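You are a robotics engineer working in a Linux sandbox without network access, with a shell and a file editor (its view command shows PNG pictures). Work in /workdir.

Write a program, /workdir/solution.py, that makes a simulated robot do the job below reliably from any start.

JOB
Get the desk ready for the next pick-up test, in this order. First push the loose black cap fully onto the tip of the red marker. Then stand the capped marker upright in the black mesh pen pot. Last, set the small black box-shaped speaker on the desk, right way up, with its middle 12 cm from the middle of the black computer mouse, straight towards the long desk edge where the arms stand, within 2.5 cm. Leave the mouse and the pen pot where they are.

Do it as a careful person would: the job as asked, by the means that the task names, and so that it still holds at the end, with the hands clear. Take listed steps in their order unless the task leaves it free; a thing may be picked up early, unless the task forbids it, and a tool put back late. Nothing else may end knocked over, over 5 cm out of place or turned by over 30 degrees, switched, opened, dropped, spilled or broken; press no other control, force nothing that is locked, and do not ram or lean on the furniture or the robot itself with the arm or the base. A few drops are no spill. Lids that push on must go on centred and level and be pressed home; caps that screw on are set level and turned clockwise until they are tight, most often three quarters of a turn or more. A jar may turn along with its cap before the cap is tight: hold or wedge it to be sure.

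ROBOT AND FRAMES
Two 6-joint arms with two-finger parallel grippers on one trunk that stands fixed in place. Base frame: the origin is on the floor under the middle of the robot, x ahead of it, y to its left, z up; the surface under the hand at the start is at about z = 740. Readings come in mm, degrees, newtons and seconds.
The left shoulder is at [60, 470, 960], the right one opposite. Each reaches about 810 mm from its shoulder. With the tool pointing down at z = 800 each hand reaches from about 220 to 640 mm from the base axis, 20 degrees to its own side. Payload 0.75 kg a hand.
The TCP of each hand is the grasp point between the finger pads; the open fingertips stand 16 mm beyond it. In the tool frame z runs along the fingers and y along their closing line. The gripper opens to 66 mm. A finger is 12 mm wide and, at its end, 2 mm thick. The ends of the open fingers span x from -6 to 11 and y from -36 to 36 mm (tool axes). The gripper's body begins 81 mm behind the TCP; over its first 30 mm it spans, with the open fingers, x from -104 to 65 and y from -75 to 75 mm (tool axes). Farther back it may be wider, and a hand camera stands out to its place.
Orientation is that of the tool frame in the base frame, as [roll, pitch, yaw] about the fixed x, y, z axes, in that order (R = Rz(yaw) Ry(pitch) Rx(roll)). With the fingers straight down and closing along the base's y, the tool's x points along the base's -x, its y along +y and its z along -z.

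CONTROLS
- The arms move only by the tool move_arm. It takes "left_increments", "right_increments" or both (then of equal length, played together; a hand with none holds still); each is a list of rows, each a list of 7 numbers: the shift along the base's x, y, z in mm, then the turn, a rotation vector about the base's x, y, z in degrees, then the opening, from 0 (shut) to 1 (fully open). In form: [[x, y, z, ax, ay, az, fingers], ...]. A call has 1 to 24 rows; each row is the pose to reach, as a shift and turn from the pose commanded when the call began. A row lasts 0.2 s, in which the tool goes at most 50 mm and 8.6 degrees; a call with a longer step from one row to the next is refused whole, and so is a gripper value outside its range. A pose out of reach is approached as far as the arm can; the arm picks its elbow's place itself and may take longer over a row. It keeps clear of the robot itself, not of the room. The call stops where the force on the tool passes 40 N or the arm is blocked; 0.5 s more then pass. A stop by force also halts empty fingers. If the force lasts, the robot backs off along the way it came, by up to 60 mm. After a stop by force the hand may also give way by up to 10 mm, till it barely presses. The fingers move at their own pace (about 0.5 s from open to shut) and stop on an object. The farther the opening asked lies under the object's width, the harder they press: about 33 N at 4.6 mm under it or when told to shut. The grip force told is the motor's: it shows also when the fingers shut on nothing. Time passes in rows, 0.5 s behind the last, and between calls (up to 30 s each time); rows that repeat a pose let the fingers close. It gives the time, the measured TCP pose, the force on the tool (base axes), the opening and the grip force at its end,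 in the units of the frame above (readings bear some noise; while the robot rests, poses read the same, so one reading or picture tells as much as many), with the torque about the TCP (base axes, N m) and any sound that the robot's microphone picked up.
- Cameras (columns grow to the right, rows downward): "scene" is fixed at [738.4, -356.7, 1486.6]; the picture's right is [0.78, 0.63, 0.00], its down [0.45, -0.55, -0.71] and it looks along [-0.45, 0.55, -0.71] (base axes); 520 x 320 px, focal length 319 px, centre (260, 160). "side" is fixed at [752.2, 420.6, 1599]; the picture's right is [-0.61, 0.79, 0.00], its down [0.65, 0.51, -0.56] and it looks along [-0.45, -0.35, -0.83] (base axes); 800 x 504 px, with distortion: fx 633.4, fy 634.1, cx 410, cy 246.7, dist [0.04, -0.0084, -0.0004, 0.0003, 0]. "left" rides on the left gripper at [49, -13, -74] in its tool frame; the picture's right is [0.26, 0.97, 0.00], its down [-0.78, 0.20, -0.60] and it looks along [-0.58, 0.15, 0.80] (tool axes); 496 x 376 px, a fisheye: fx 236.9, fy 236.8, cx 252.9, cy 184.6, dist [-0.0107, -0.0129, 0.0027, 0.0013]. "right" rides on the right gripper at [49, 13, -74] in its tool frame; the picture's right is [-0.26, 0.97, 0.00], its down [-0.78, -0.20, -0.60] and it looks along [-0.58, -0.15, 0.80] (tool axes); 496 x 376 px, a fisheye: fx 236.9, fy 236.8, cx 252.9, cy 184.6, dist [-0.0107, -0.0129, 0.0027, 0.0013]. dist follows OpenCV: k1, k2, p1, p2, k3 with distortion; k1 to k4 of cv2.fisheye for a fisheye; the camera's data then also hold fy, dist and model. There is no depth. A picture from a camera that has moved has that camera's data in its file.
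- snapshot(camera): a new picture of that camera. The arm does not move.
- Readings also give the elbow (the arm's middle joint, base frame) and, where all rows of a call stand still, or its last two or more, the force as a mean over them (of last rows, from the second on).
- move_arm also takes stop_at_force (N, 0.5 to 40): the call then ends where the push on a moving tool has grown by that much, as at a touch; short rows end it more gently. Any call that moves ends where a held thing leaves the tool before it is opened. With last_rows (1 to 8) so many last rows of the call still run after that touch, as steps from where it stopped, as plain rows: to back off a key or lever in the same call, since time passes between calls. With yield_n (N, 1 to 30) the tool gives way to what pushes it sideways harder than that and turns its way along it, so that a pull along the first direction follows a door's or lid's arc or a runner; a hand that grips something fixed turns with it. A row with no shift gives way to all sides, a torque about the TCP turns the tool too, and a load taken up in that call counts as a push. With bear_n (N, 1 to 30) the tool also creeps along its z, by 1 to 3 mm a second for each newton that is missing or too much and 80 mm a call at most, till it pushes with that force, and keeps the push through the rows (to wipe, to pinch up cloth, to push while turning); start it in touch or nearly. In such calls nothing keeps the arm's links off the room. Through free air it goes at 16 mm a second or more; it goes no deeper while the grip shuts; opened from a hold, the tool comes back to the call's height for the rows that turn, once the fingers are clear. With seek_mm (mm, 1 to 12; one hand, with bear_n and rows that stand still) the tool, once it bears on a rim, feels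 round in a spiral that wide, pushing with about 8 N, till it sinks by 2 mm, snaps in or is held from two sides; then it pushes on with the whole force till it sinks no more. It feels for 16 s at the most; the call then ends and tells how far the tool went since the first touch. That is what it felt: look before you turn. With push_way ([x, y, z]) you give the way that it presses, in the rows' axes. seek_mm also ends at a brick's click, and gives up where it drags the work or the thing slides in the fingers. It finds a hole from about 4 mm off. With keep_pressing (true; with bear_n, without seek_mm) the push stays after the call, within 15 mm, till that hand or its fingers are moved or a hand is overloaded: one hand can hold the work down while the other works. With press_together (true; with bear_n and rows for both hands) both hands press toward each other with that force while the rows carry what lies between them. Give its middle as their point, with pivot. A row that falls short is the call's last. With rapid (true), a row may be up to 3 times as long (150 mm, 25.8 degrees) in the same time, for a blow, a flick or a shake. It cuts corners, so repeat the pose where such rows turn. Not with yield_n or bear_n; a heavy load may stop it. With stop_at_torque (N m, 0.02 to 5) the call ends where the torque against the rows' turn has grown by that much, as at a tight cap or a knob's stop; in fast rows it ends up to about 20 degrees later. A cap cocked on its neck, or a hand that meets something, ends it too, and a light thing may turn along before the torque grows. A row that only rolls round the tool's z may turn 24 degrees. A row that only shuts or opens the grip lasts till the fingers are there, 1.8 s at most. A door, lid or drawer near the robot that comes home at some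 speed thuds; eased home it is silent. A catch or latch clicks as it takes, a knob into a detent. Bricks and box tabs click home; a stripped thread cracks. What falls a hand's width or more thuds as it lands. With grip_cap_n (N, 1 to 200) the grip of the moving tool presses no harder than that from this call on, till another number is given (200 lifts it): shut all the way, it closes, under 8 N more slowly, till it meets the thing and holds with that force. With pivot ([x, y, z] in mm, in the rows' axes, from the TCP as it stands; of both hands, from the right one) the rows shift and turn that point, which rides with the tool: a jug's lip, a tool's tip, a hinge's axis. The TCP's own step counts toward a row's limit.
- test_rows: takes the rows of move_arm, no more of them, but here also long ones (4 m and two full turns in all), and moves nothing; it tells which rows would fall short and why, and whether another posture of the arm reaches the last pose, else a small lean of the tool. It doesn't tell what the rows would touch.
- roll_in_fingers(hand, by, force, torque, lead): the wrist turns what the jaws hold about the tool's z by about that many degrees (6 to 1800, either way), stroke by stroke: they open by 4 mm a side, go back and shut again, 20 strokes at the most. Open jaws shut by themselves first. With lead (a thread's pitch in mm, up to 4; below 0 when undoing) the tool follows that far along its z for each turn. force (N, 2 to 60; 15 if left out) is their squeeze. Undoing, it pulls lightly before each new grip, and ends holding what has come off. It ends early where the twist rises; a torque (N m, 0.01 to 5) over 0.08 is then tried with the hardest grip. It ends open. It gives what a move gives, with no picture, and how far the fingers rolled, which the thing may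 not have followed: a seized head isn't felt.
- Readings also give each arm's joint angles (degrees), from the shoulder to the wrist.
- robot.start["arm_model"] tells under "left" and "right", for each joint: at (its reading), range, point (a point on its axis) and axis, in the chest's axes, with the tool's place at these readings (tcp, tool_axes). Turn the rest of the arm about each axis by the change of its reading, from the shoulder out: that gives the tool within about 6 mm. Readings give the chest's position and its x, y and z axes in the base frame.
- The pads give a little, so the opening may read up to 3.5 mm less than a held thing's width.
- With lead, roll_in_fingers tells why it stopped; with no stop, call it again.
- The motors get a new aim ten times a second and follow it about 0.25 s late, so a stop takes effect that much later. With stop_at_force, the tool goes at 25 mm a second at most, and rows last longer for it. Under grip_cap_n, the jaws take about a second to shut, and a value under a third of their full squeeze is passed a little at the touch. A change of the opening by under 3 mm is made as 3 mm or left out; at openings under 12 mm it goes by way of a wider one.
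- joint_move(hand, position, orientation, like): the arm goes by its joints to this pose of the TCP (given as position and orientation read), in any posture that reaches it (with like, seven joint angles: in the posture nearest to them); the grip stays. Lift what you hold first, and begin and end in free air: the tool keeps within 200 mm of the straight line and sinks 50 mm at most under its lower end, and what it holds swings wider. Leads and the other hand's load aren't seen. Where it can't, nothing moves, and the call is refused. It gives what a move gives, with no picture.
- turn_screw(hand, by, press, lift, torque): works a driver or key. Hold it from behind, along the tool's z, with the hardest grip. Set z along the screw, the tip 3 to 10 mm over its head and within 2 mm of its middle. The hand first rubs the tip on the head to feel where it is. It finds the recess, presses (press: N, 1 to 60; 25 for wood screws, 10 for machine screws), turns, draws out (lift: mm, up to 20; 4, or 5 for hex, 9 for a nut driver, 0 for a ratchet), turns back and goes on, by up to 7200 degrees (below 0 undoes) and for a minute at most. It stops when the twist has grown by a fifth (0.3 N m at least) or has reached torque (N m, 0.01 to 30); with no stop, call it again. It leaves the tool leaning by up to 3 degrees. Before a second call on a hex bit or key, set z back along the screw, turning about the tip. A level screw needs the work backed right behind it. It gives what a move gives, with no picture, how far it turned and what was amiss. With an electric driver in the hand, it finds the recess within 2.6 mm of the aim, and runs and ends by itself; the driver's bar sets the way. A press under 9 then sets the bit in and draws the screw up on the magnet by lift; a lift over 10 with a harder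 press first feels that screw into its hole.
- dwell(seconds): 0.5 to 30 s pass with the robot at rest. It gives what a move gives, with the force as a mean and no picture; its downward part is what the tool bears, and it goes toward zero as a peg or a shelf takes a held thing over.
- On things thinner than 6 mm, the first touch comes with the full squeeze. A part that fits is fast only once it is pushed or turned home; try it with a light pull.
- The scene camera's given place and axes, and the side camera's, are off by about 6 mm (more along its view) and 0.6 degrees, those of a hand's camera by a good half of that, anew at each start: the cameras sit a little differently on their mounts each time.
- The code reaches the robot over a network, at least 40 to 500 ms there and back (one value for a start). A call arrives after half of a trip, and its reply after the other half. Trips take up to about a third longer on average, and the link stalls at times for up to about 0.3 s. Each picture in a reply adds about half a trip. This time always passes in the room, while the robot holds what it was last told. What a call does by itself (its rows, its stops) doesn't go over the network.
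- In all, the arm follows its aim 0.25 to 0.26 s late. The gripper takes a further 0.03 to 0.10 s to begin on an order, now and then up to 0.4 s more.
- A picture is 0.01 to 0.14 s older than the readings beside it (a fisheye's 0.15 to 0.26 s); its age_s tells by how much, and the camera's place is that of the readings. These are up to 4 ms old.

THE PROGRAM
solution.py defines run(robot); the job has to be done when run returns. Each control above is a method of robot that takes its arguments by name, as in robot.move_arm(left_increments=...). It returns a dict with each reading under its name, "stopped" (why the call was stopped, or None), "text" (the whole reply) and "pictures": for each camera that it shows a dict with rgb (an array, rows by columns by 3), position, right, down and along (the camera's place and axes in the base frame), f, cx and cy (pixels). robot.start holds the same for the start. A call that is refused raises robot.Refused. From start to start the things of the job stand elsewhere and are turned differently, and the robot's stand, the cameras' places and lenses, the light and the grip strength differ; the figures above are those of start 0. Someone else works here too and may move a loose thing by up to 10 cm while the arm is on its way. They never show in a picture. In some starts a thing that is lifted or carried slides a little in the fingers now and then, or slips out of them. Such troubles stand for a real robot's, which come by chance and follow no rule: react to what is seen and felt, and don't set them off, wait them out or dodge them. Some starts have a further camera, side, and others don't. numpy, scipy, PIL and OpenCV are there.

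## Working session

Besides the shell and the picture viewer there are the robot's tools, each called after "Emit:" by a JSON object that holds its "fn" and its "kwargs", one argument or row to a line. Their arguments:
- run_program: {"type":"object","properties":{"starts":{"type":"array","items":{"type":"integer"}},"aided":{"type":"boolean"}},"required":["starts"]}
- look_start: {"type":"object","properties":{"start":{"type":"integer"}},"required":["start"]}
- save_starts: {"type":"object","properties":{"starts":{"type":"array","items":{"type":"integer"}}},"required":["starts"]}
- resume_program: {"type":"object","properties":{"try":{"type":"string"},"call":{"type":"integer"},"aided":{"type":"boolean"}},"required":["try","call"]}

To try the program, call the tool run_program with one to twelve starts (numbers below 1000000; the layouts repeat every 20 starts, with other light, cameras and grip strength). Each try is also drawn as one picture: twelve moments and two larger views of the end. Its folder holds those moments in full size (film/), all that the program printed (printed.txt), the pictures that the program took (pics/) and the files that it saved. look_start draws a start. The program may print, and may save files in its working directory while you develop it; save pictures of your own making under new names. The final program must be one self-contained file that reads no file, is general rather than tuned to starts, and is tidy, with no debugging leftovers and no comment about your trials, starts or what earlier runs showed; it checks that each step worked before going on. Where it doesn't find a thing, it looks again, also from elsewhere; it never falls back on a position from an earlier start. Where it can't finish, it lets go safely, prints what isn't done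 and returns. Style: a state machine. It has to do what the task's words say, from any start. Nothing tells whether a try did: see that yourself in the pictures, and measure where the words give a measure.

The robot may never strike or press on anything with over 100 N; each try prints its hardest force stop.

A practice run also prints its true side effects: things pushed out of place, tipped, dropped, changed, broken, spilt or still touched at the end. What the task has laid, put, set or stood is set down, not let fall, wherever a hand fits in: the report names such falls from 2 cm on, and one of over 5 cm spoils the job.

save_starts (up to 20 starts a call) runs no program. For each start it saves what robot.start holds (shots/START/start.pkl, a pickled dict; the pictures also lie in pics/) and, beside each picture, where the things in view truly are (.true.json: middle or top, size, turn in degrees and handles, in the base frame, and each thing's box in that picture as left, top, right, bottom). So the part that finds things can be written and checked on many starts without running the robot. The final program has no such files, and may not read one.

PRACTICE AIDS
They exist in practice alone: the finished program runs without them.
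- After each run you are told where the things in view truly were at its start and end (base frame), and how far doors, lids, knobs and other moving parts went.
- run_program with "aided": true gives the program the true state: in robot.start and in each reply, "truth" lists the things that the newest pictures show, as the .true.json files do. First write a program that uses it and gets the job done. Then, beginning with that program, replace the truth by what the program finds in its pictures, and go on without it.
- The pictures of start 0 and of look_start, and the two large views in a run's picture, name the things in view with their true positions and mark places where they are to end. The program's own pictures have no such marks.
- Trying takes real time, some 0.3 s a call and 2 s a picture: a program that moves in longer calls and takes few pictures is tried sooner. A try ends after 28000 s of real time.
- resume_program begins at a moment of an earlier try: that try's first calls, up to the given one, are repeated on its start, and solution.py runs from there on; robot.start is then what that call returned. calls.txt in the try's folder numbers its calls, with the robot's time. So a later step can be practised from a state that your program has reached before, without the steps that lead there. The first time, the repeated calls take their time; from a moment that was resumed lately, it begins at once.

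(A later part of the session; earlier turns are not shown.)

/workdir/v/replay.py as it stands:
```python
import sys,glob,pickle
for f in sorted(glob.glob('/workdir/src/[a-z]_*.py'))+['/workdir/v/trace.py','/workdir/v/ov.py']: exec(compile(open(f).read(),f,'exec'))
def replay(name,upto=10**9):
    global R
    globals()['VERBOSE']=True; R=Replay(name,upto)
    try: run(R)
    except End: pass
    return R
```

```bash
cd /workdir && cat src/f_plan.py; cat v/trace.py
```

```text
# ---------------------------------------------------------------- planning

DOWN = frame(X, -Y)     # the tool's axes with the fingers straight down


@dataclass(frozen=True)
class Grips:
    """The ways to take a thing off the desk."""
    height: float       # of the point between the pads
    clear: float        # height of the fingertips
    opening: float      # of the fingers on their way down
    places: tuple       # of that point, along the thing's heading
    headings: tuple     # of the tool's x, from the thing's heading
    pitches: tuple      # the most welcome one first
    rolls: tuple = (0,)
    twists: tuple = (0,)


ROLLS = (0, -6, 6, -12, 12)
SQUARE = (0, 90, 180, 270)
ALL_ROUND = tuple(range(0, 360, 10))
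GRIPS = {MARKER: Grips(6, 0.5, 30, (8,), (0,), (28, 21), ROLLS),
         CAP: Grips(37, 27, 40, (0,), ALL_ROUND, (-35, -28, -42)),
         FALLEN_CAP: Grips(6.5, 0.5, 30, (-12,), (0,), (34, 26), ROLLS),
         CAPPED: Grips(6, 0.5, 30, (55,), (180,), (34, 26), ROLLS),
         SPEAKER: Grips(10, 1.5, 66, (0,), SQUARE, (-10, 5, -24, 20, -35, -43), (0, -7, 7), (0, -15, 15)),
         OVERTURNED: Grips(10, 1.5, 66, (0,), SQUARE, (-48,), (0, -7, 7), (0, -15, 15)),
         ON_SIDE: Grips(17.5, 9.5, 66, (0,), (90,), (42,)),
         ON_END: Grips(23, 15, 66, (0,), (90,), (42,))}


def grip_sets(shape):
    """The grips on a shape, in sets that each hold it in the same way."""
    sets = [GRIPS[shape]]
    if sets[0].headings == SQUARE:
        sets = [replace(sets[0], headings=(0, 180), opening=54), replace(sets[0], headings=(90, 270))]
    return [replace(grips, pitches=(pitch,)) for grips in sets for pitch in grips.pitches]


def any_grips(shape):
    """All ways to take a thing that is only to be put elsewhere."""
    if shape is CAP:
        return GRIPS[CAP]
    if shape.name == 'speaker':
        headings = (90, 270) if shape in (ON_SIDE, ON_END) else SQUARE
        return replace(GRIPS[SPEAKER], height=GRIPS[shape].height, clear=GRIPS[shape].clear, headings=headings)
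    places = {MARKER: (0, 22, -22, -46), CAPPED: (0, 26, -26, 52, -52), FALLEN_CAP: (0, 14, -14)}[shape]
    return replace(GRIPS[shape], opening=25, places=places, headings=(0, 180), pitches=(0, 15, -15, 30, -30, -42),
                   rolls=ROLLS + (-20, 20))


@dataclass
class Pose:
    """A pose of the tool, what it costs, and how the thing sits in the fingers there."""
    cost: float = np.inf
    position: np.ndarray = None
    axes: np.ndarray = None
    held: Held = None

    def back(self, distance):
        return self.position - distance * self.axes[:, 2]


def cheapest(arm, positions, axes, costs, ways, things, opening):
    """The index and the cost of the best of many poses, each with the shifts from which it is approached."""
    joints = arm.solve(positions + ways, axes)
    costs = costs + arm.strain(joints).max(0)
    best = 0, np.inf
    for few in np.array_split(np.argsort(costs), len(costs) // 40 + 1):
        if costs[few[0]] >= best[1]:
            break
        gaps = gap_to_room(arm.spheres(joints[:, few], opening, False), things).min(0)
        totals = costs[few] + crowding(gaps) + (np.maximum(14 - gaps, 0) / 2) ** 2
        best = min(best, (few[np.argmin(totals)], totals.min()), key=lambda pair: pair[1])
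    return best


def unlike(axes, like):
    """What it costs to turn away from axes that were chosen before, if any."""
    return 0 if like is None else (norm(turn_vector(axes @ like.T)) / 12) ** 2


def grasp_poses(thing, grips):
    """Positions, axes and costs of all grips on a thing, and how each holds it."""
    place, heading, pitch, roll, twist = grid(grips.places, grips.headings, grips.pitches, grips.rolls, grips.twists).T
    level = about(Z, heading) @ DOWN @ about(Y, pitch)
    ahead, along = -level[:, 2, 0], -level[:, 2, 2]
    depth = FINGERTIP + (5 * abs(ahead) + grips.clear - grips.height) / along
    pads, points = PAD + depth[:, None] * Z, place[:, None] * X + grips.height * Z
    axes = about(Z, thing.heading + heading + twist) @ about(X, roll) @ DOWN @ about(Y, pitch)
    raised = np.radians(abs(roll))[:, None] * (thing.shape.size[1] / 2 + 3) * Z
    positions = thing.base + points @ about(Z, thing.heading).T + raised - apply(axes, pads)
    costs = (roll / 8) ** 2 + (twist / 13) ** 2 + (place / 60) ** 2 + abs(pitch - GRIPS[thing.shape].pitches[0]) / 25
    if thing.shape is SPEAKER:
        costs += heading % 180 / 90
    rest = about(Z, heading * (thing.shape.period == 0)) @ thing.shape.axes     # a round thing faces the hand
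    return positions, axes, costs, inverse(level) @ rest, pads + apply(inverse(level), thing.shape.origin - points)


def plan_grasp(arm, thing, grips, others, like=None):
    """The best grip on a thing."""
    positions, axes, costs, held_axes, held_origins = grasp_poses(thing, grips)
    ways = -np.array([0, 40, 100])[:, None, None] * axes[..., 2]
    best, cost = cheapest(arm, positions, axes, costs + unlike(axes, like), ways, others, grips.opening)
    return Pose(cost, positions[best], axes[best], Held(thing.shape, held_axes[best], held_origins[best]))


def plan_set_down(arm, held, spots, headings, others, costs=0):
    """The best way to set a held thing down, of the given spots and headings."""
    positions, axes = held.tool_pose(*held.shape.pose(np.insert(spots, 2, DESK, axis=-1), headings))
    ways = np.stack([0 * positions, 0 * positions + 30 * Z, -60 * axes[..., 2]])
    best, cost = cheapest(arm, positions, axes, costs, ways, others, GRIPS[held.shape].opening)
    return Pose(cost, positions[best], axes[best], held)


def plan_levelling(arm, axes, origin, others):
    """The pose that puts a held thing into a pose on the desk, as nearly level as the hand can hold it."""
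    held, parts = arm.held, np.linspace(1, 0, 5)
    tools = turn(parts[:, None] * turn_vector(held.tool_pose(axes, origin)[1] @ arm.axes.T)) @ arm.axes
    positions = origin - tools @ held.origin
    best, cost = cheapest(arm, positions, tools, 40 * (1 - parts), np.zeros((1, 1, 3)), others, arm.opening)
    return Pose(cost, positions[best], tools[best], held)


def plan_delivery(arm, held, spot, others):
    return plan_set_down(arm, held, np.tile(spot, (len(ALL_ROUND), 1)), np.array(ALL_ROUND), others)


def bare_spots(shape, aside, others, eyes):
    """Places and headings for a thing, at these distances to the left, and what their lack of room costs."""
    options = grid(np.arange(290, 520, 30), aside, np.arange(0, 360, 20))
    bases, headings = np.insert(options[:, :2], 2, DESK, axis=1), options[:, 2]
    ends = bases + np.array([-0.5, 0, 0.5])[:, None, None] * shape.size[0] * about(Z, headings)[..., 0]
    room = np.min([eyes.room_at(ends) - 15] + [thing.distance(ends) - 0.7 * thing.shape.size[2] for thing in others],
                  axis=(0, 1))
    return bases, headings, 2 * crowding(0.4 * room)


def plan_waiting(arm, ahead, others, eyes):
    """Where a hand may keep its load just over the desk, out of the other hand's way and about so far ahead."""
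    bases, headings, costs = bare_spots(arm.held.shape, arm.side * np.arange(230, 360, 30), others, eyes)
    return plan_set_down(arm, arm.held, bases[:, :2], headings, others, costs + abs(bases[:, 0] - ahead) / 100)


def plan_relay(arm, held, takers, others, eyes):
    """The best way to set a held thing on bare desk, where one of the takers has a good grip on it."""
    shape = held.shape
    bases, headings, costs = bare_spots(shape, np.arange(-210, 211, 30), others, eyes)
    grips = replace(GRIPS[shape], rolls=(0,), twists=(0,), pitches=GRIPS[shape].pitches[:2])
    positions, axes, grip_costs, _, _ = grasp_poses(Thing(shape, np.zeros(3), 0), grips)
    rests = about(Z, headings)[:, None]
    taking = np.min([taker.strain(taker.solve(bases[:, None] + apply(rests, positions), rests @ axes)) + grip_costs
                     for taker in takers], axis=(0, 2))
    costs += norm(bases - arm.position) / 300
    setting = arm.strain(arm.solve(*held.tool_pose(*shape.pose(bases, headings))))
    few = np.argsort(costs + setting + 2 * taking)[:80]
    taking = [min(plan_grasp(taker, Thing(shape, bases[k], headings[k]), grips, others).cost for taker in takers)
              for k in few]
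    return plan_set_down(arm, held, bases[few, :2], headings[few], others, costs[few] + 2 * np.array(taking))


def plan_standing(arm, held, pot, others, like=None):
    """The best way to stand the capped marker in the pot, leaning a little towards the wall near its foot."""
    heading, lean = grid(ALL_ROUND, [-7, 7]).T
    axes = about(Z, heading) @ about(Y, lean) @ frame(Z, Y)
    feet = pot.base + 13 * unit(axes[..., 0] * [1, 1, 0]) + 4 * Z
    positions, tools = held.tool_pose(axes, feet + MARKER_LENGTH * axes[..., 0])
    ways = np.array([0, 60, 115])[:, None, None] * Z
    towards_hand = dot(axes[..., :2, 0], tools[..., :2, 2]) < 0
    best, cost = cheapest(arm, positions, tools, 0.5 * towards_hand + unlike(tools, like), ways, others, 40)
    return Pose(cost, positions[best], tools[best], held)


def with_cap_on(cap):
    """How the capped marker sits in the fingers that hold its cap."""
    return Held(CAPPED, cap.axes * [-1, -1, 1], cap.origin - CAP_DEPTH * cap.axes[:, 0])


def tipped_up(held):
    """How a speaker that is not upright sits in the same fingers, after a quarter turn towards upright."""
    x, y, z = held.axes.T
    if held.shape is OVERTURNED:
        shape, side = (ON_END, x) if abs(x[2]) > abs(y[2]) else (ON_SIDE, y)
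        axes = frame(np.cross(side, z) * np.sign(side[2]), z)
    else:
        along = x if held.shape is ON_SIDE else z
        shape, axes = SPEAKER, frame(along, np.cross(along, y))
    return Held(shape, axes, held.origin + (held.shape.size[2] * z - shape.size[2] * axes[:, 2]) / 2)


def plan_meeting(holder, capper, things, eyes, random):
    """Poses for both hands in which the cap's mouth faces the marker's tip, and both cameras see them well."""
    middle = np.array([370, 0, DESK + 190, 0, 20, 180, 0])
    widths = np.array([70, 90, 50, 90, 25, 110, 12])
    options, costs = np.empty((0, 8)), np.empty(0)
    for count, narrowing in ((9000, 0), (1500, 0.2), (800, 0.08)):
        if narrowing:
            trials = options[np.argsort(costs)[random.integers(0, 10, count)]]
            trials[:, :7] += narrowing * widths * random.normal(size=(count, 7))
        else:
            trials = np.c_[middle + widths * random.normal(size=(count, 7)), random.choice([-1, 1], count)]
        poses = meeting_poses(holder, capper, trials)
        joints = [arm.solve(*pose) for arm, pose in zip((holder, capper, capper), poses)]
        cost = (sum(map(Arm.strain, joints)) + (trials[:, 6] / 14) ** 2 + abs(trials[:, 2] - DESK) / 100
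                + (np.minimum(trials[:, 4], 0) / 8) ** 2
                + sum(np.maximum(Arm.STRETCHED + 8 - q[:, 2], 0) / 2 for q in joints))
        few = np.argsort(cost)[:120]
        spheres = [arm.spheres(q[few]) for arm, q in zip((holder, capper), joints)]
        cost = cost[few] + crowding(gap_between(*[(c[:, r > 7.5], r[r > 7.5]) for c, r in spheres]))
        for (centres, radii), (position, axes) in zip(spheres, poses):
            cost += crowding(np.minimum(gap_to_room((centres, radii), things), centres[..., 2].min(-1) - DESK) / 2)
            eye = position[few] + apply(axes[few], HAND_CAMERA)
            ray = unit(trials[few, :3] - eye)
            behind = eye + ray * ((DESK + np.c_[[0, 40, 80]] - eye[:, 2]) / np.minimum(ray[:, 2], -0.01))[..., None]
            room = np.min([eyes.room_at(behind[0]), *[thing.distance(behind).min(0) for thing in things]], axis=0)
            cost += 7 * np.clip(1 - room / 80, 0, 1) ** 2
        options, costs = np.vstack([options, trials[few]]), np.append(costs, cost)
    return [Pose(costs.min(), *pose) for pose in meeting_poses(holder, capper, options[np.argmin(costs)])][::2]


def meeting_poses(holder, capper, values):
    """Tool poses of the marker's hand and of the cap's hand, home and apart.

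    The values are the tip's place; the marker's bearing, slope and roll; and the roll between the hands,
    as its excess over a quarter turn and its sense.
    """
    bearing, slope, roll, excess, sense = np.moveaxis(values[..., 3:], -1, 0)
    marker = about(Z, bearing) @ about(Y, -slope) @ about(X, roll)
    cap = marker @ about(X, sense * (90 + excess)) * [-1, -1, 1]
    return [holder.held.tool_pose(marker, values[..., :3])] + [
        capper.held.tool_pose(cap, values[..., :3] + gap * marker[..., 0]) for gap in (-CAP_DEPTH, FIRST_GAP)]




# ================= dev harness
import pickle, time, traceback
np.set_printoptions(precision=1, suppress=True, linewidth=200)
TN={'marker':'red marker','cap':'red marker cap','mouse':'computer mouse','speaker':'small speaker','pot':'pen pot'}
def pack(r):
    r=dict(r)
    if r.get('pictures'): r['pictures']={k:{**p,'rgb':None} for k,p in r['pictures'].items()}
    r.pop('text',0)
    return r
class Proxy:
    def __init__(s,r): s.r=r; s.start=r.start; s.Refused=r.Refused; s.log=[('start',{},pack(r.start))]; s.T={}; s.last=r.start; s.note(r.start)
    def note(s,r):
        for t in r.get('truth') or []: s.T[t['name']]=t
    def call(s,n,k):
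        r=getattr(s.r,n)(**k); s.log.append((n,k,pack(r))); s.note(r)
        if n!='snapshot':
            s.last=r
            if r.get('heard'): say('   heard',r['heard'])
            if r.get('stopped'): say('   STOPPED',r['stopped'])
        return r
    def move_arm(s,**k): return s.call('move_arm',k)
    def snapshot(s,**k): return s.call('snapshot',k)
P=None
LINES=[]
def say(*a):
    line=f'[{len(P.log)-1} {P.last["t"]:.0f}s] '+' '.join(map(str,a)); LINES.append(line)
    if VERBOSE and not QUIET: _print(line)
_print=print; VERBOSE=False
def print(*a,**k):
    if P: LINES.append('!! '+' '.join(map(str,a)))
    _print(*a,**k)
def vs(th):
    t=P.T.get(TN[th.shape.name]); s=f'{th.shape.name[:3]} {th.base[:2].round()} h{th.heading:.0f} s{th.score:.2f}'
    return s+(f' e{(th.xy-t["centre"][:2]).round()}' if t else '')
def hook(cls,name,after=None,before=None):
    f=getattr(cls,name)
    def g(self,*a,**k):
        if before: before(self,*a,**k)
        r=f(self,*a,**k)
        if after: after(self,r,*a,**k)
        return r
    g.__name__=name; setattr(cls,name,g)
def rel():
    m,c=P.T.get('red marker'),P.T.get('red marker cap')
    return f'true d {norm(np.array(m["centre"])-c["centre"])-88:.0f}' if m and c else ''
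for n in 'survey turn_speaker pass_on cap_marker stand_marker place_speaker recover give_up'.split(): hook(Job,n,before=lambda s,n=n:say('==',n))
hook(Job,'take',before=lambda s,r:say('== take',r.name,r.arm.name,f'{r.cost:.1f}',r.grips.pitches,[t.name for t in r.takers or []]))
def vs2(th):
    t=P.T.get(TN[th.shape.name]); return f'{th.shape.name[:3]} {th.score:.2f} e{norm(th.xy-t["centre"][:2]):.0f}' if t else vs(th)
hook(Eyes,'survey',lambda s,r,*a:say('   seen',' | '.join((vs if len(P.log)<2 else vs2)(t) for t in r.values())))
hook(Eyes,'close_look',lambda s,r,*a,**k:say('   close',vs(r)+f' z{r.base[2]-DESK:.0f} skew {r.skew}' if r else None))
hook(Eyes,'in_fingers',lambda s,r,a,h,g:say('   in_fingers',[(round(float(x),2),v) for x,v in r]))
def sname(s): return [k for k,v in globals().items() if v is s and k.isupper()][0]
def _facing(s,r,t):
    T=P.T.get(TN[t.shape.name],{})
    if r.shape is not SPEAKER or T.get('tilt'): say('   facing',sname(r.shape),round(r.heading),'true',T.get('yaw'),T.get('tilt'))
hook(Eyes,'facing',_facing)
hook(Eyes,'red_in',lambda s,r,*a:say('   red_in',r))
hook(Body,'touch_down',lambda s,r,a,p,x:say(f'   touch {r-p[2]:.1f}',P.last[a.name+'_wrist_force']))
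hook(Body,'shut',lambda s,r,a,*f:say('   shut',a.name,a.opening,P.last[a.name+'_grip_force']))
hook(Join,'look',lambda s,r,*a,**k:say('   look',' '.join(f'{x:.2f}' for x in r),'off',s.offset(),f't{norm(s.tilt()):.1f}',rel(),'dp',s.values[10:13],'sk',s.values[13:]))
hook(Join,'squeeze',lambda s,r,j,f:say('   squeeze',f,np.array(s.offset()),[round(float(norm(np.array(P.last[a.name+'_wrist_force']))),0) for a in s.hands]))
hook(Join,'stroke',lambda s,r,g,*a:say('   stroke',g[-1],s.offset(),P.last[s.hands[1].name+'_wrist_force']))
import glob
class End(BaseException): pass
class Replay:
    replay=1
    class Refused(Exception): pass
    def __init__(s,name,upto=10**9):
        d=glob.glob(f'/workdir/runs/{name}*')[0]; s.files={c:sorted(glob.glob(f'{d}/pics/*_{c}.png'),key=lambda f:int(f.split('/')[-1].split('_')[0])) for c in('left','right','scene','side')}
        s.log=pickle.load(open(d+'/log.pkl','rb')); s.start=s.unpack(s.log[0][2]); s.i=0; s.upto=upto; s.rgb={}
    def unpack(s,r):
        r=dict(r)
        if r.get('pictures'): r['pictures']={k:{**p,'rgb':cv2.imread(s.files[k].pop(0))[...,::-1].copy()} for k,p in r['pictures'].items()}
        return r
    def next(s,n):
        s.i+=1
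        if s.i>=len(s.log) or s.i>s.upto: raise End
        if s.log[s.i][0]!=n: print('DIVERGED at',s.i); raise End
        r=s.unpack(s.log[s.i][2])
        for k,p in (r.get('pictures') or {}).items(): s.rgb[k]=p['rgb']
        return r
    def move_arm(s,**k): return s.next('move_arm')
    def snapshot(s,**k): return s.next('snapshot')
class Resumed:
    def __init__(s,robot,name,n): s.robot=robot; s.old=Replay(name); s.n=n; s.start=s.old.start; s.Refused=robot.Refused
    def call(s,n,k):
        global QUIET
        QUIET=s.old.i<s.n-1
        return s.old.next(n) if s.old.i<s.n else getattr(s.robot,n)(**k)
    def move_arm(s,**k): return s.call('move_arm',k)
    def snapshot(s,**k): return s.call('snapshot',k)
RESUME=None; QUIET=False
def run(robot):
    global P,JOB
    if RESUME:
        key=lambda r:np.r_[r['left_position'],r['right_position']]
        robot=Resumed(robot,*(RESUME if isinstance(RESUME,tuple) else min(RESUME,key=lambda e:norm(key(Replay(e[0]).log[e[1]][2])-key(robot.start)))))
    P=Proxy(robot)
    try:
        JOB=Job(P); JOB.run(); print(len(P.log),'calls, picks',JOB.picks,'pecks',sum('stroke -19' in l for l in LINES))
    except Exception: print(traceback.format_exc()[-420:] if "done" not in traceback.format_exc()[-9:] else "done")
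    finally:
        if type(robot).__name__!='Replay': pickle.dump(P.log,open('log.pkl','wb')); open('trace.txt','w').write('\n'.join(LINES)+'\n')
```

```bash
cd /workdir && wc -l runs/041_start60/trace.txt; grep -n "cap_marker" runs/041_start60/trace.txt | head; sed -n 1,110p runs/041_start60/trace.txt | cut -c1-220
```

```text
189 runs/041_start60/trace.txt
18:[57 101s] == cap_marker
29:!! cap_marker: the cap does not come into line with the marker
37:[143 198s] == cap_marker
42:!! cap_marker: the left hand does not get to its place
48:[184 264s] == cap_marker
53:!! cap_marker: the left hand does not get to its place
59:[223 334s] == cap_marker
64:!! cap_marker: the left hand does not get to its place
70:[263 402s] == cap_marker
75:!! cap_marker: the left hand does not get to its place
[0 0s]    seen mou [557. -45.] h4 s1.23 e[ 1. -2.] | spe [592. 208.] h121 s1.31 e[ 1. -1.] | mar [464.  49.] h1 s1.49 e[ 1. -1.] | cap [551.  28.] h-0 s0.78 e[ 1. -2.] | pot [360. 299.] h-0 s0.81 e[0. 0.]
[0 0s] == take marker right 4.3 (28,) []
[5 8s]    seen mou 1.18 e2 | spe 1.32 e0 | mar 1.04 e1 | cap 0.78 e1 | pot 1.09 e1
[11 22s]    seen mou 0.87 e1 | spe 1.62 e2 | mar 1.74 e1 | cap 0.77 e2 | pot 0.97 e1
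[11 22s]    close mar [473.  42.] h-0 s0.92 e[10. -8.] z-0 skew [ 1.3 -5.7  1.5]
[17 34s]    seen mou 0.83 e2 | spe 1.29 e3 | mar 1.66 e3 | cap 0.77 e3 | pot 0.98 e2
[17 34s]    close mar [469.  44.] h-1 s0.98 e[ 6. -6.] z-3 skew [ 1.7 -5.3  1.1]
[27 52s]    touch 1.8 [-15.9, -24.3, 9.9]
[29 56s]    shut right 10.6 33.3
[30 59s] == take cap left 1.2 (-35,) []
[34 59s]    seen mou 0.84 e3 | spe 1.29 e4 | cap 0.68 e3 | pot 0.93 e4
[40 73s]    seen mou 0.85 e3 | spe 1.30 e4 | cap 0.77 e3 | pot 0.97 e4
[45 82s]    seen mou 1.31 e4 | spe 0.85 e4 | cap 1.39 e4
[45 82s]    close cap [547.  22.] h0 s0.86 e[-3. -8.] z-3 skew [-2.   0.3  0.8]
[50 86s]    seen mou 1.37 e5 | spe 0.89 e4 | cap 0.99 e5
[50 86s]    close cap [547.  23.] h0 s0.83 e[-3. -7.] z-3 skew [-1.4  1.1  0.5]
[56 98s]    shut left 12.2 33.2
[57 101s] == cap_marker
[58 101s]    in_fingers [(0.81, array([-1.1, -0.1,  0.8,  1.3, -0.1])), (0.81, array([-1.8,  0.1,  2.7,  3.5, -0.4]))]
[59 101s]    in_fingers [(0.92, array([-0.9,  0.5, -2. , -0.8,  0.3])), (0.92, array([-1. ,  0.6, -2.2, -1. ,  0.2]))]
[63 101s]    seen mou 1.36 e5 | spe 0.91 e5 | pot 0.30 e406
[69 114s]    seen mou 0.94 e4 | spe 0.98 e4 | pot 0.48 e6
[74 122s]    seen mou 0.90 e4 | spe 0.96 e5 | pot 0.67 e6
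[82 132s]    look 0.93 0.77 0.53 0.28 off [ 15.1 -13.7  -8.5] t3.9 true d 13 dp [ 9.1 10.2  3.7] sk [-0.5 -2.5  2.1  0.3  1.5  1.3]
[90 137s]    look 0.90 0.78 0.57 0.00 off [18.6 -7.2 -2.5] t1.4 true d 17 dp [11. 11.  5.] sk [-0.6 -2.7  1.6  0.4  1.3  2.1]
[98 143s]    look 0.90 0.78 0.60 0.00 off [18.4 -6.8 -1.7] t1.4 true d 16 dp [11.5 10.4  4.9] sk [-0.6 -2.7  1.4  0.4  1.3  2.2]
[106 148s]    look 0.90 0.77 0.57 0.00 off [18.3 -6.3 -1.5] t1.4 true d 16 dp [11.9 10.2  4.6] sk [-0.6 -2.6  1.3  0.4  1.3  2.3]
[114 153s]    look 0.91 0.77 0.56 0.00 off [18.3 -6.2 -1.5] t1.4 true d 17 dp [12.3 10.1  4.5] sk [-0.6 -2.6  1.3  0.4  1.3  2.3]
!! cap_marker: the cap does not come into line with the marker
[114 153s] == recover
[116 157s] == survey
[120 157s]    seen mou 1.33 e3 | spe 0.96 e3 | pot 0.66 e4
[126 168s]    seen mou 0.91 e4
[131 176s]    seen mou 0.92 e4
[138 190s]    seen mou 0.93 e4 | spe 0.91 e5 | pot 0.39 e5
[143 198s]    seen mou 0.92 e4 | pot 0.39 e5 | spe 0.90 e4
[143 198s] == cap_marker
[144 198s]    in_fingers [(0.59, array([ 0.2, -0. ,  0.4, -0.6, -0. ])), (0.56, array([ 0.3, -0.1, -0.1, -0.8, -0.2]))]
[145 198s]    in_fingers [(0.85, array([-0.2,  0.1, -0.3, -0.3, -0.3])), (0.86, array([-0.2,  0.1, -0.5, -0.5, -0.3]))]
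[152 205s]    seen mou 0.92 e4 | spe 0.90 e4 | pot 0.39 e5
[158 220s]    seen mou 0.92 e4 | spe 0.90 e4 | pot 0.39 e5
!! cap_marker: the left hand does not get to its place
[165 229s] == recover
[166 230s] == survey
[170 230s]    seen mou 0.92 e3 | spe 0.91 e4 | pot 0.40 e4
[178 248s]    seen mou 1.41 e2 | spe 0.91 e1 | pot 0.93 e3
[184 264s]    seen mou 1.39 e2 | pot 0.94 e3 | spe 0.88 e1
[184 264s] == cap_marker
[185 264s]    in_fingers [(0.78, array([ 0.1, -0.1,  0.5,  1.7, -0.1])), (0.78, array([-0.4,  0.1,  1.9,  3.4, -0.3]))]
[186 264s]    in_fingers [(0.86, array([-0.2, -0.1,  0. , -0.2,  0.1])), (0.85, array([-0.2, -0.1,  0. , -0.2,  0.1]))]
[191 271s]    seen mou 1.39 e2 | spe 0.88 e1 | pot 0.94 e3
[198 287s]    seen mou 1.39 e2 | spe 0.87 e1 | pot 0.93 e3
!! cap_marker: the left hand does not get to its place
[205 310s] == recover
[206 311s] == survey
[210 311s]    seen mou 1.25 e1 | spe 1.20 e1 | pot 0.49 e2
[217 318s]    seen mou 1.20 e1 | spe 1.20 e1 | pot 0.49 e2
[223 334s]    seen mou 1.25 e1 | pot 0.49 e2 | spe 1.20 e1
[223 334s] == cap_marker
[224 334s]    in_fingers [(0.84, array([-0.7,  0.2,  0.3, -0.2,  0. ])), (0.83, array([-0.9,  0.2,  1. ,  0.6, -0.1]))]
[225 334s]    in_fingers [(0.87, array([-0.2,  0.1, -0.1,  0.3, -0.1])), (0.87, array([-0.2,  0.1, -0.1,  0.4, -0. ]))]
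[232 345s]    seen mou 0.90 e4 | spe 1.27 e4 | pot 0.53 e5
[238 360s]    seen mou 1.13 e2 | spe 1.29 e1 | pot 0.51 e2
!! cap_marker: the left hand does not get to its place
[245 373s] == recover
[246 374s] == survey
[250 374s]    seen mou 1.21 e2 | spe 1.27 e1 | pot 0.53 e2
[257 390s]    seen mou 0.91 e3 | spe 0.89 e4 | pot 0.49 e5
[263 402s]    seen mou 0.92 e3 | pot 0.48 e5 | spe 0.90 e4
[263 402s] == cap_marker
[264 402s]    in_fingers [(0.8, array([-0.4,  0. , -0.2,  0.3, -0.1])), (0.8, array([-0.5,  0.1, -0. ,  0.5, -0.3]))]
[265 402s]    in_fingers [(0.9, array([-0.2,  0.1, -0.3, -0.4, -0.3])), (0.9, array([-0.2,  0.1, -0.4, -0.5, -0.3]))]
[270 409s]    seen mou 0.92 e3 | spe 0.90 e4 | pot 0.51 e5
[276 422s]    seen mou 0.92 e3 | spe 0.90 e4 | pot 0.50 e5
!! cap_marker: the left hand does not get to its place
[283 446s] == recover
[284 447s] == survey
[288 447s]    seen mou 0.92 e3 | spe 0.91 e4 | pot 0.51 e5
[294 454s]    seen mou 0.93 e3 | spe 0.91 e4 | pot 0.50 e5
[301 470s]    seen mou 0.92 e3 | pot 0.52 e5 | spe 0.91 e4
[301 470s] == cap_marker
[302 470s]    in_fingers [(0.52, array([-0.1,  0. ,  0.1,  1. ,  0.1])), (0.6, array([15.7,  0.1, -1.2, 24.6, -0.5]))]
[303 470s]    in_fingers [(0.87, array([-0. , -0. ,  0.1,  0.3,  0.2])), (0.87, array([-0. , -0. ,  0.1,  0.4,  0.2]))]
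[309 475s]    seen mou 0.92 e3 | spe 0.91 e4 | pot 0.51 e5
[315 489s]    seen mou 0.92 e3 | spe 0.91 e4 | pot 0.50 e5
!! cap_marker: the left hand does not get to its place
[320 497s] == recover
[321 498s] == survey
[325 498s]    seen mou 0.92 e3 | spe 0.90 e4 | pot 0.51 e5
[331 503s]    seen mou 0.93 e3 | spe 0.91 e4 | pot 0.51 e5
[337 516s]    seen mou 0.92 e3 | pot 0.50 e5 | spe 0.90 e4
[337 516s] == cap_marker
[338 516s]    in_fingers [(0.59, array([ 0.2,  0. ,  0.1, -0.5,  0.1])), (0.59, array([ 1.1,  0. , -1.7, -3. ,  0.1]))]
[339 516s]    in_fingers [(0.86, array([-0.2, -0. , -0. , -0.1,  0.1])), (0.86, array([-0.2, -0. , -0. , -0.1,  0. ]))]
[345 524s]    seen mou 0.92 e3 | spe 0.91 e4 | pot 0.51 e5
[351 537s]    seen mou 0.92 e3 | spe 0.90 e4 | pot 0.50 e5
!! cap_marker: the left wrist cannot follow a straight move
[354 542s] == recover
[355 543s] == survey
[359 543s]    seen mou 0.92 e3 | spe 0.91 e4 | pot 0.51 e5
[367 550s]    seen mou 0.92 e3 | spe 0.90 e4 | pot 0.51 e5
[373 560s]    seen mou 0.92 e3 | pot 0.50 e5 | spe 0.90 e4
[373 560s] == cap_marker
[374 560s]    in_fingers [(0.63, array([ 0. , -0.1, -0.1,  0.3, -0.1])), (0.57, array([-1.8, -0.1, -1.2, -4.2,  0.2]))]
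[375 560s]    in_fingers [(0.85, array([-0.2, -0.1, -0.1, -0. ,  0. ])), (0.85, array([-0.2, -0.1, -0.1,  0. ,  0.1]))]
[382 572s]    seen mou 0.92 e3 | spe 0.91 e4 | pot 0.50 e5
[388 584s]    seen mou 0.92 e3 | spe 0.91 e4 | pot 0.51 e5
!! cap_marker: the left hand does not get to its place
[395 592s] == recover
[396 593s] == survey
```

```bash
cd /workdir && cat v/q.py; python3 v/q.py 041_start60 57 200 | cut -c1-230
```

```text
# q.py RUN FROM TO : joints, lag and force per call
exec(open('v/replay.py').read())
name,a,b=sys.argv[1],int(sys.argv[2]),int(sys.argv[3])
_say=say
def say(*x):
    if a<=len(P.log)-1<=b: _say(*x)
_send=Body.send
def send(s,rows,ends=None,**o):
    cmd={arm:(ends or {}).get(arm,arm.command).copy() for arm in rows}; q0={arm:arm.joints for arm in rows}
    try: _send(s,rows,ends)
    finally:
        if a<=len(P.log)-1<=b:
            for arm in rows: _say(arm.name[0],len(rows[arm]),'q',arm.joints,'dq',np.array2string(arm.joints-q0[arm],precision=2),'lag',np.array2string(cmd[arm]-arm.joints,precision=2),'F',P.last[arm.name+'_wrist_force'])
Body.send=send
replay(name,b)
[57 101s] l 10 q [-41.2  52.6  62.5  -7.3  31.1  14.9] dq [ 0.04 -2.26 -0.16  1.49  3.1  -1.49] lag [-0.16 -2.12 -1.56  1.23  0.44 -1.05] F [-3.9, 3.7, -7.6]
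[57 101s] == cap_marker
[58 101s]    in_fingers [(0.81, array([-1.1, -0.1,  0.8,  1.3, -0.1])), (0.81, array([-1.8,  0.1,  2.7,  3.5, -0.4]))]
[59 101s]    in_fingers [(0.92, array([-0.9,  0.5, -2. , -0.8,  0.3])), (0.92, array([-1. ,  0.6, -2.2, -1. ,  0.2]))]
[63 101s]    seen mou 1.36 e5 | spe 0.91 e5 | pot 0.30 e406
[64 111s] l 24 q [-67.7  39.6  78.4  50.2  39.4  25.7] dq [-26.57 -13.04  15.83  57.48   8.29  10.84] lag [-0.49 -1.99  0.28  2.67  0.51 -2.39] F [8.7, -19.2, -6.2]
[65 114s] l 13 q [-81.4  38.6  87.1  80.1  43.4  30.1] dq [-13.61  -0.97   8.7   29.92   4.08   4.43] lag [-0.22  0.52 -0.01  2.21  0.6  -2.17] F [0.8, 3.2, 3.7]
[69 114s]    seen mou 0.94 e4 | spe 0.98 e4 | pot 0.48 e6
[70 122s] r 16 q [ 22.   48.7  75.7  65.4  77.  -10.3] dq [-30.88  18.71 -32.25  77.89  11.18   8.74] lag [ 0.04  1.25 -2.07 -0.5   0.68  0.04] F [-19.1, -7.0, 4.6]
[74 122s]    seen mou 0.90 e4 | spe 0.96 e5 | pot 0.67 e6
[75 128s] r 2 q [ 21.5  48.8  74.3  66.1  78.9 -11.6] dq [-0.48  0.05 -1.36  0.74  1.85 -1.28] lag [ 0.02  1.2  -2.42 -0.46  0.9  -0.13] F [-16.3, -5.0, 2.8]
[76 128s] l 1 q [-81.4  38.8  87.2  80.   43.4  30.2] dq [ 0.    0.01  0.    0.01 -0.   -0.02] lag [-0.2   0.31 -0.12  2.38  0.63 -2.22] F [0.3, 4.0, 2.1]
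[76 128s] r 1 q [ 21.5  48.8  74.2  66.1  78.9 -11.5] dq [-0.01  0.02 -0.07 -0.01  0.02  0.04] lag [ 0.03  1.18 -2.36 -0.45  0.87 -0.17] F [-15.0, -4.7, 2.9]
[78 130s] l 4 q [-75.4  42.1  82.7  80.6  39.   33.5] dq [ 5.94  3.29 -4.51  0.59 -4.45  3.27] lag [-0.11  0.66 -0.97  2.76  0.76 -2.44] F [-5.9, 17.9, 4.6]
[79 131s] l 2 q [-75.   43.2  81.3  81.   39.   33.7] dq [ 0.49  1.05 -1.36  0.49  0.05  0.22] lag [ 0.01  0.53 -0.95  2.38  0.53 -2.13] F [-5.6, 18.4, 4.4]
[80 132s] l 1 q [-74.9  43.2  81.2  80.9  39.   33.8] dq [ 0.03 -0.   -0.06 -0.12 -0.07  0.08] lag [-0.02  0.53 -0.89  2.5   0.6  -2.2 ] F [-5.4, 17.0, 4.4]
[80 132s] r 1 q [ 21.5  48.9  74.1  66.2  78.9 -11.6] dq [-0.    0.   -0.03 -0.01  0.01  0.02] lag [ 0.03  1.08 -2.19 -0.55  0.87 -0.13] F [-11.5, -4.8, 2.2]
[82 132s]    look 0.93 0.77 0.53 0.28 off [ 15.1 -13.7  -8.5] t3.9 true d 13 dp [ 9.1 10.2  3.7] sk [-0.5 -2.5  2.1  0.3  1.5  1.3]
[83 133s] l 4 q [-76.4  45.9  78.6  82.9  42.1  31.7] dq [-1.52  2.71 -2.65  2.02  3.1  -2.07] lag [-1.08  2.18 -2.49  3.67  2.34 -3.44] F [-3.0, 17.9, 5.0]
[84 134s] l 2 q [-76.4  45.9  78.6  83.1  42.   31.6] dq [ 0.01 -0.02  0.03  0.14 -0.06 -0.11] lag [-1.89  3.83 -3.99  4.89  3.84 -4.54] F [-2.4, 16.6, 3.9]
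[85 135s] l 2 q [-76.4  45.9  78.6  83.   42.   31.6] dq [-0.01  0.02 -0.07 -0.05  0.01  0.07] lag [-2.69  5.45 -5.43  6.16  5.33 -5.71] F [-2.4, 17.4, 4.8]
[86 136s] l 2 q [-76.5  45.9  78.4  82.9  42.1  31.8] dq [-0.04  0.03 -0.14 -0.18  0.13  0.13] lag [-3.45  7.04 -6.73  7.62  6.7  -7.01] F [-2.2, 15.5, 3.6]
[87 136s] l 2 q [-76.5  45.9  78.5  83.   42.1  31.6] dq [ 0.01 -0.02  0.06  0.18 -0.06 -0.15] lag [-4.22  8.64 -8.1   8.89  8.13 -8.16] F [-2.5, 14.4, 4.6]
[88 137s] l 1 q [-76.5  45.9  78.4  83.   42.1  31.7] dq [-0.01  0.02 -0.07 -0.05  0.01  0.07] lag [-4.22  8.62 -8.03  8.94  8.12 -8.22] F [-3.3, 13.2, 4.5]
[88 137s] r 1 q [ 21.4  49.   73.9  66.3  79.  -11.5] dq [-0.02  0.03  0.    0.1   0.02 -0.06] lag [ 0.09  1.01 -2.01 -0.6   0.77 -0.19] F [-8.4, -2.3, 3.1]
[90 137s]    look 0.90 0.78 0.57 0.00 off [18.6 -7.2 -2.5] t1.4 true d 17 dp [11. 11.  5.] sk [-0.6 -2.7  1.6  0.4  1.3  2.1]
[91 139s] l 3 q [-76.5  45.9  78.4  83.1  42.   31.6] dq [ 0.01 -0.    0.03  0.16 -0.06 -0.13] lag [-5.03 10.29 -9.22 10.76  9.32 -9.77] F [-1.8, 12.0, 4.6]
[92 140s] l 2 q [-76.5  45.9  78.5  83.2  42.   31.5] dq [ 0.   -0.    0.03  0.03 -0.01 -0.04] lag [ -5.86  11.91 -10.31  12.69  10.49 -11.46] F [-2.3, 12.5, 4.1]
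[93 140s] l 2 q [-76.5  46.   78.4  83.   42.1  31.6] dq [-0.03  0.04 -0.11 -0.13  0.11  0.08] lag [ -6.66  13.49 -11.29  14.75  11.56 -13.23] F [-2.4, 10.0, 3.3]
[94 141s] l 2 q [-76.5  46.   78.3  83.   42.1  31.6] dq [-0.    0.02 -0.03 -0.02  0.    0.02] lag [ -7.45  15.05 -12.23  16.82  12.62 -15.02] F [-1.7, 10.3, 3.8]
[95 142s] l 2 q [-76.5  46.   78.3  83.   42.1  31.7] dq [-0.    0.02 -0.03 -0.02  0.    0.02] lag [ -8.25  16.6  -13.15  18.92  13.67 -16.83] F [-1.4, 10.1, 4.0]
[96 143s] l 1 q [-76.5  46.   78.3  83.   42.1  31.7] dq [0. 0. 0. 0. 0. 0.] lag [ -8.25  16.6  -13.15  18.92  13.67 -16.83] F [-1.4, 9.8, 4.1]
[96 143s] r 1 q [ 21.4  49.   73.8  66.3  79.  -11.5] dq [-0.    0.03 -0.06 -0.01  0.06  0.11] lag [ 0.1   0.97 -1.96 -0.59  0.74 -0.2 ] F [-7.1, -2.4, 2.2]
[98 143s]    look 0.90 0.78 0.60 0.00 off [18.4 -6.8 -1.7] t1.4 true d 16 dp [11.5 10.4  4.9] sk [-0.6 -2.7  1.4  0.4  1.3  2.2]
[99 144s] l 3 q [-76.5  46.   78.3  83.   42.1  31.7] dq [-0.    0.02 -0.03 -0.02  0.    0.02] lag [ -9.02  18.05 -13.87  21.14  14.71 -18.83] F [-1.5, 7.9, 3.4]
[100 145s] l 2 q [-76.5  46.   78.3  83.2  42.1  31.5] dq [ 0.01  0.    0.06  0.2  -0.07 -0.19] lag [ -9.81  19.48 -14.6   23.25  15.79 -20.74] F [-1.2, 8.0, 4.3]
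[101 146s] l 2 q [-76.5  46.   78.3  83.2  42.1  31.5] dq [0. 0. 0. 0. 0. 0.] lag [-10.61  20.91 -15.33  25.35  16.87 -22.65] F [-0.4, 7.5, 3.4]
[102 146s] l 2 q [-76.5  46.   78.3  83.1  42.1  31.5] dq [-0.02  0.04 -0.06 -0.03  0.02  0.03] lag [-11.38  22.3  -16.    27.49  17.94 -24.59] F [-1.5, 6.6, 4.4]
[103 147s] l 2 q [-76.5  46.1  78.3  83.2  42.1  31.5] dq [ 0.    0.01 -0.    0.01 -0.   -0.02] lag [-12.16  23.68 -16.67  29.61  19.01 -26.51] F [-0.9, 7.0, 3.0]
[104 148s] l 1 q [-76.5  46.1  78.3  83.2  42.1  31.5] dq [0. 0. 0. 0. 0. 0.] lag [-12.16  23.68 -16.67  29.61  19.01 -26.51] F [-0.6, 6.4, 4.1]
[104 148s] r 1 q [ 21.4  49.1  73.7  66.2  79.1 -11.5] dq [0. 0. 0. 0. 0. 0.] lag [ 0.12  0.88 -1.82 -0.53  0.64 -0.2 ] F [-4.4, -1.8, 0.4]
[106 148s]    look 0.90 0.77 0.57 0.00 off [18.3 -6.3 -1.5] t1.4 true d 16 dp [11.9 10.2  4.6] sk [-0.6 -2.6  1.3  0.4  1.3  2.3]
[107 149s] l 3 q [-76.5  46.1  78.2  83.1  42.1  31.5] dq [-0.    0.03 -0.03 -0.01  0.    0.01] lag [-12.97  25.13 -17.44  31.67  20.26 -28.45] F [-1.4, 5.7, 2.5]
[108 150s] l 2 q [-76.5  46.1  78.2  83.2  42.1  31.5] dq [ 0.    0.01 -0.    0.01 -0.   -0.02] lag [-13.8   26.54 -18.16  33.81  21.49 -30.48] F [-0.5, 5.4, 2.7]
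[109 151s] l 2 q [-76.5  46.1  78.2  83.2  42.1  31.5] dq [0. 0. 0. 0. 0. 0.] lag [-14.63  27.95 -18.88  35.96  22.73 -32.52] F [-0.7, 6.1, 3.1]
[110 152s] l 2 q [-76.5  46.1  78.2  83.2  42.1  31.5] dq [ 0.    0.01 -0.    0.01 -0.   -0.02] lag [-15.45  29.35 -19.6   38.09  23.96 -34.54] F [-0.9, 5.9, 3.8]
[111 152s] l 2 q [-76.6  46.2  78.1  83.   42.2  31.7] dq [-0.03  0.07 -0.15 -0.17  0.14  0.24] lag [-16.25  30.68 -20.17  40.4   25.05 -36.8 ] F [-0.6, 4.4, 3.1]
[112 153s] l 1 q [-76.6  46.2  78.1  83.   42.2  31.7] dq [-0.01  0.01  0.01  0.01  0.01 -0.02] lag [-16.24  30.67 -20.18  40.39  25.04 -36.78] F [-1.1, 4.5, 3.3]
[112 153s] r 1 q [ 21.4  49.2  73.7  66.2  79.1 -11.5] dq [-0.01  0.02  0.01  0.   -0.   -0.03] lag [ 0.13  0.82 -1.8  -0.53  0.64 -0.17] F [-2.9, -0.6, 1.6]
[114 153s]    look 0.91 0.77 0.56 0.00 off [18.3 -6.2 -1.5] t1.4 true d 17 dp [12.3 10.1  4.5] sk [-0.6 -2.6  1.3  0.4  1.3  2.3]
cap_marker: the cap does not come into line with the marker
[114 153s] == recover
[115 155s] l 3 q [-77.1  45.3  79.6  83.5  42.1  30.2] dq [-0.5  -0.84  1.54  0.48 -0.12 -1.51] lag [-17.01  28.85 -19.59  39.99  26.13 -36.35] F [9.0, -22.0, -10.7]
[116 157s] l 6 q [-77.8  43.7  69.6  71.   51.4  44.5] dq [ -0.79  -1.66 -10.08 -12.47   9.34  14.29] lag [-16.22  24.2  -11.42  44.31  18.13 -39.76] F [-0.3, 4.0, -8.3]
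[116 157s] == survey
[120 157s]    seen mou 1.33 e3 | spe 0.96 e3 | pot 0.66 e4
[121 167s] l 24 q [ -34.4   66.3   77.9  134.6   81.7 -171.8] dq [  43.4    22.66    8.32   63.62   30.24 -216.22] lag [-22.76   4.74 -12.16 -55.     6.62  14.79] F [-14.2, 8.8, 12.3]
[122 168s] l 1 q [ -34.4   66.5   77.4  134.2   81.7 -171.6] dq [-0.    0.21 -0.5  -0.4   0.03  0.15] lag [-22.76   4.53 -11.66 -54.6    6.59  14.65] F [-13.5, 8.5, 13.0]
[126 168s]    seen mou 0.91 e4
[127 176s] r 17 q [ 48.8  32.7 102.2  -4.7  71.4  -8.5] dq [ 27.42 -16.58  28.47 -71.01  -7.74   3.32] lag [ 0.68  1.73 -0.51 -1.13 -0.42  0.87] F [3.2, 3.7, 5.2]
[131 176s]    seen mou 0.92 e4
[132 185s] l 24 q [-20.8  31.3  80.9  -8.6  50.9 -16.3] dq [  13.56  -35.41    3.77 -142.79  -30.87  155.17] lag [-24.25  10.56  -3.08  21.17  24.04 -35.54] F [-13.8, 4.7, -4.0]
[133 189s] l 24 q [-13.   70.5  13.2 -87.5 104.3  35.5] dq [  7.82  39.21 -67.71 -78.97  53.34  51.82] lag [-12.74 -51.66  84.38  -7.09 -50.19  80.3 ] F [-10.5, 1.0, 2.3]
[134 190s] l 9 q [-11.   68.3  17.4 -86.1 100.9  46.1] dq [ 1.99 -2.21  4.2   1.48 -3.41 10.61] lag [-13.12 -36.36  81.83 -17.51 -48.52  83.66] F [-9.2, 1.7, 0.9]
[138 190s]    seen mou 0.93 e4 | spe 0.91 e5 | pot 0.39 e5
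[139 198s] r 13 q [ 26.6  36.5  96.8 -15.1  71.2 -25.3] dq [-22.25   3.45  -5.62 -10.35  -0.25 -16.83] lag [ 0.44  1.19 -0.6  -1.37 -1.12  1.18] F [-9.9, -3.8, 5.7]
[143 198s]    seen mou 0.92 e4 | pot 0.39 e5 | spe 0.90 e4
[143 198s] == cap_marker
[144 198s]    in_fingers [(0.59, array([ 0.2, -0. ,  0.4, -0.6, -0. ])), (0.56, array([ 0.3, -0.1, -0.1, -0.8, -0.2]))]
[145 198s]    in_fingers [(0.85, array([-0.2,  0.1, -0.3, -0.3, -0.3])), (0.86, array([-0.2,  0.1, -0.5, -0.5, -0.3]))]
[146 204s] l 24 q [-11.   68.9  15.5 -86.1 100.9  45.3] dq [ 0.02 -0.88  1.67  0.23 -0.2   0.81] lag [-20.54 -46.47 104.12  -9.67 -63.3   59.91] F [-0.3, -0.6, -0.6]
[147 204s] l 24 q [-11.   69.2  14.8 -86.6 100.5  44.9] dq [ 0.01  0.31 -0.69 -0.45 -0.36 -0.31] lag [-27.65 -57.76 128.76  -1.45 -77.93  37.48] F [-0.9, 1.2, -0.3]
[148 205s] l 11 q [-11.   70.9  11.3 -87.  100.3  43.3] dq [-0.02  1.74 -3.52 -0.37 -0.26 -1.65] lag [-35.91 -74.3  160.22   7.99 -95.14  12.6 ] F [-0.2, 0.8, -1.4]
[152 205s]    seen mou 0.92 e4 | spe 0.90 e4 | pot 0.39 e5
[153 215s] r 24 q [ 31.9  25.8 109.   43.8  61.6  40.8] dq [  5.31 -10.86  12.32  58.97  -9.47  66.06] lag [ 0.05 -0.23 -0.7   0.39  0.34 -0.44] F [14.8, 7.7, -6.6]
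[154 220s] r 21 q [ 35.9  31.6 117.5  90.4  54.2  95.6] dq [ 3.98  5.89  8.5  46.54 -7.4  54.8 ] lag [-0.19  2.03  0.03  2.77  1.26 -3.24] F [-1.9, -0.7, 4.7]
[158 220s]    seen mou 0.92 e4 | spe 0.90 e4 | pot 0.39 e5
[159 225s] r 2 q [ 34.8  32.1 117.4  94.6  56.   90.5] dq [-1.02  0.5  -0.03  4.23  1.81 -5.09] lag [-0.44  2.28 -0.9   2.52  2.06 -3.17] F [-10.1, -6.2, 8.1]
[160 226s] l 1 q [-11.   69.3  14.2 -86.7 100.1  44.9] dq [0. 0. 0. 0. 0. 0.] lag [-35.91 -72.68 157.33   7.72 -94.98  11.  ] F [-0.1, 0.1, -0.7]
[160 226s] r 1 q [ 34.8  32.2 117.4  94.6  56.2  90.4] dq [-0.03  0.06 -0.05  0.04  0.12 -0.13] lag [-0.41  2.22 -0.85  2.48  1.95 -3.04] F [-10.4, -5.8, 6.8]
[162 227s] l 24 q [-10.6  69.1  14.6 -86.6 102.4  45.8] dq [ 0.35 -0.2   0.41  0.08  2.32  0.94] lag [ -37.16  -83.59  183.57   10.93 -101.37   19.04] F [0.5, -1.0, -3.0]
[163 228s] l 24 q [-10.6  69.1  14.5 -86.6 102.5  46. ] dq [-0.01  0.02 -0.06 -0.04  0.07  0.16] lag [ -39.84  -93.84  205.42   13.61 -110.66   16.64] F [-0.5, -0.5, -1.4]
[164 228s] l 24 q [-10.7  69.9  12.9 -87.  102.5  46.1] dq [-0.06  0.79 -1.65 -0.35 -0.03  0.07] lag [ -62.82 -106.84  237.23   28.1  -148.23  -54.17] F [0.4, 1.2, -0.1]
[165 229s] l 2 q [-11.2  70.9  11.3 -90.6  98.6  48.3] dq [-0.47  1.01 -1.59 -3.62 -3.86  2.29] lag [ -64.16 -106.98  238.14   33.99 -145.15  -64.26] F [-0.4, 1.1, 3.1]
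cap_marker: the left hand does not get to its place
[165 229s] == recover
[166 230s] l 2 q [-11.2  69.1  15.1 -90.3  98.5  50.3] dq [-0.   -1.87  3.81  0.3  -0.09  1.96] lag [ -64.16 -105.11  234.33   33.68 -145.07  -66.22] F [-1.1, 1.1, 2.7]
[166 230s] == survey
[170 230s]    seen mou 0.92 e3 | spe 0.91 e4 | pot 0.40 e4
[171 235s] l 24 q [-11.5  70.7  15.5 -91.9  97.9  53.2] dq [-0.35  1.66  0.43 -1.64 -0.56  2.86] lag [ -71.07 -120.82  249.87   67.14 -154.95 -106.85] F [-7.7, 1.9, 2.6]
[172 241s] l 24 q [  -7.2   43.2   80.5 -103.2  100.9   56.3] dq [  4.37 -27.49  64.98 -11.26   3.01   3.14] lag [ -83.37 -101.28  204.17  113.1  -169.25 -151.19] F [7.6, 0.3, -0.1]
[173 246s] l 24 q [ 11.8  11.7  83.8 -66.2  92.4 -20.1] dq [ 19.   -31.51   3.28  37.05  -8.58 -76.45] lag [-112.94  -79.61  229.14  122.33 -175.73 -129.67] F [-2.1, -2.0, -9.0]
[174 248s] l 10 q [  9.4  34.9  15.3 -49.9 124.5 -63.4] dq [ -2.41  23.17 -68.53  16.29  32.17 -43.3 ] lag [-115.15 -101.41  308.91  126.28 -214.49 -110.4 ] F [-10.4, -1.9, -5.5]
[178 248s]    seen mou 1.41 e2 | spe 0.91 e1 | pot 0.93 e3
[179 259s] r 24 q [42.  29.8 98.  43.  63.9 31.7] dq [  7.34  -2.63 -18.98 -51.71   7.54 -58.74] lag [ 0.2   1.66 -1.7  -0.41  0.85 -0.68] F [-12.5, -10.7, 1.9]
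[180 264s] r 24 q [ 49.1  34.8 101.4 -10.6  72.1 -26.2] dq [  7.12   5.     3.46 -53.52   8.2  -57.91] lag [ 0.75  1.42 -0.1  -1.24 -1.02  0.97] F [3.5, 2.8, 4.1]
[184 264s]    seen mou 1.39 e2 | pot 0.94 e3 | spe 0.88 e1
[184 264s] == cap_marker
[185 264s]    in_fingers [(0.78, array([ 0.1, -0.1,  0.5,  1.7, -0.1])), (0.78, array([-0.4,  0.1,  1.9,  3.4, -0.3]))]
[186 264s]    in_fingers [(0.86, array([-0.2, -0.1,  0. , -0.2,  0.1])), (0.85, array([-0.2, -0.1,  0. , -0.2,  0.1]))]
[187 271s] l 21 q [  9.3  35.7  13.5 -50.2 125.1 -64.1] dq [-0.03 -0.46  0.99  0.3  -0.36  0.49] lag [-146.19  -94.63  385.95  106.15 -274.45  -48.39] F [-1.2, 0.6, 1.9]
[191 271s]    seen mou 1.39 e2 | spe 0.88 e1 | pot 0.94 e3
[192 281s] r 24 q [46.5 33.4 90.1 39.7 58.2 41.7] dq [ -2.69  -1.56 -11.64  50.36 -13.77  68.  ] lag [-0.2   1.51 -1.1   0.49  0.56 -0.28] F [1.2, 0.6, 5.6]
[193 287s] r 24 q [ 43.3  39.7 101.8  88.7  45.9 111.5] dq [ -3.25   6.38  11.72  48.97 -12.31  69.75] lag [-0.3   1.67  0.21  3.29  1.04 -3.47] F [2.6, 2.3, 4.5]
[194 287s] r 1 q [ 43.3  39.7 101.9  88.6  45.9 111.7] dq [ 0.01  0.01  0.07 -0.12 -0.05  0.19] lag [-0.3   1.67  0.14  3.42  1.09 -3.67] F [3.3, 1.5, 4.1]
[198 287s]    seen mou 1.39 e2 | spe 0.87 e1 | pot 0.93 e3
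[199 293s] r 2 q [ 42.6  39.9 102.5  93.3  47.8 106.1] dq [-0.72  0.15  0.66  4.71  1.98 -5.52] lag [-0.26  1.51 -0.02  3.38  1.42 -3.45] F [4.5, 4.4, 3.3]
[200 294s] l 1 q [  9.2  35.1  15.2 -49.8 124.6 -63.4] dq [ 0.   -0.19  0.39  0.11 -0.13  0.19] lag [-146.08  -94.04  384.28  105.76 -273.89  -49.04] F [-1.4, 0.2, 0.6]
[200 294s] r 1 q [ 42.6  39.9 102.6  93.3  47.8 106.2] dq [ 0.   -0.02  0.07  0.07 -0.04  0.05] lag [-0.27  1.53 -0.09  3.31  1.46 -3.5 ] F [2.3, 4.8, 2.4]
```

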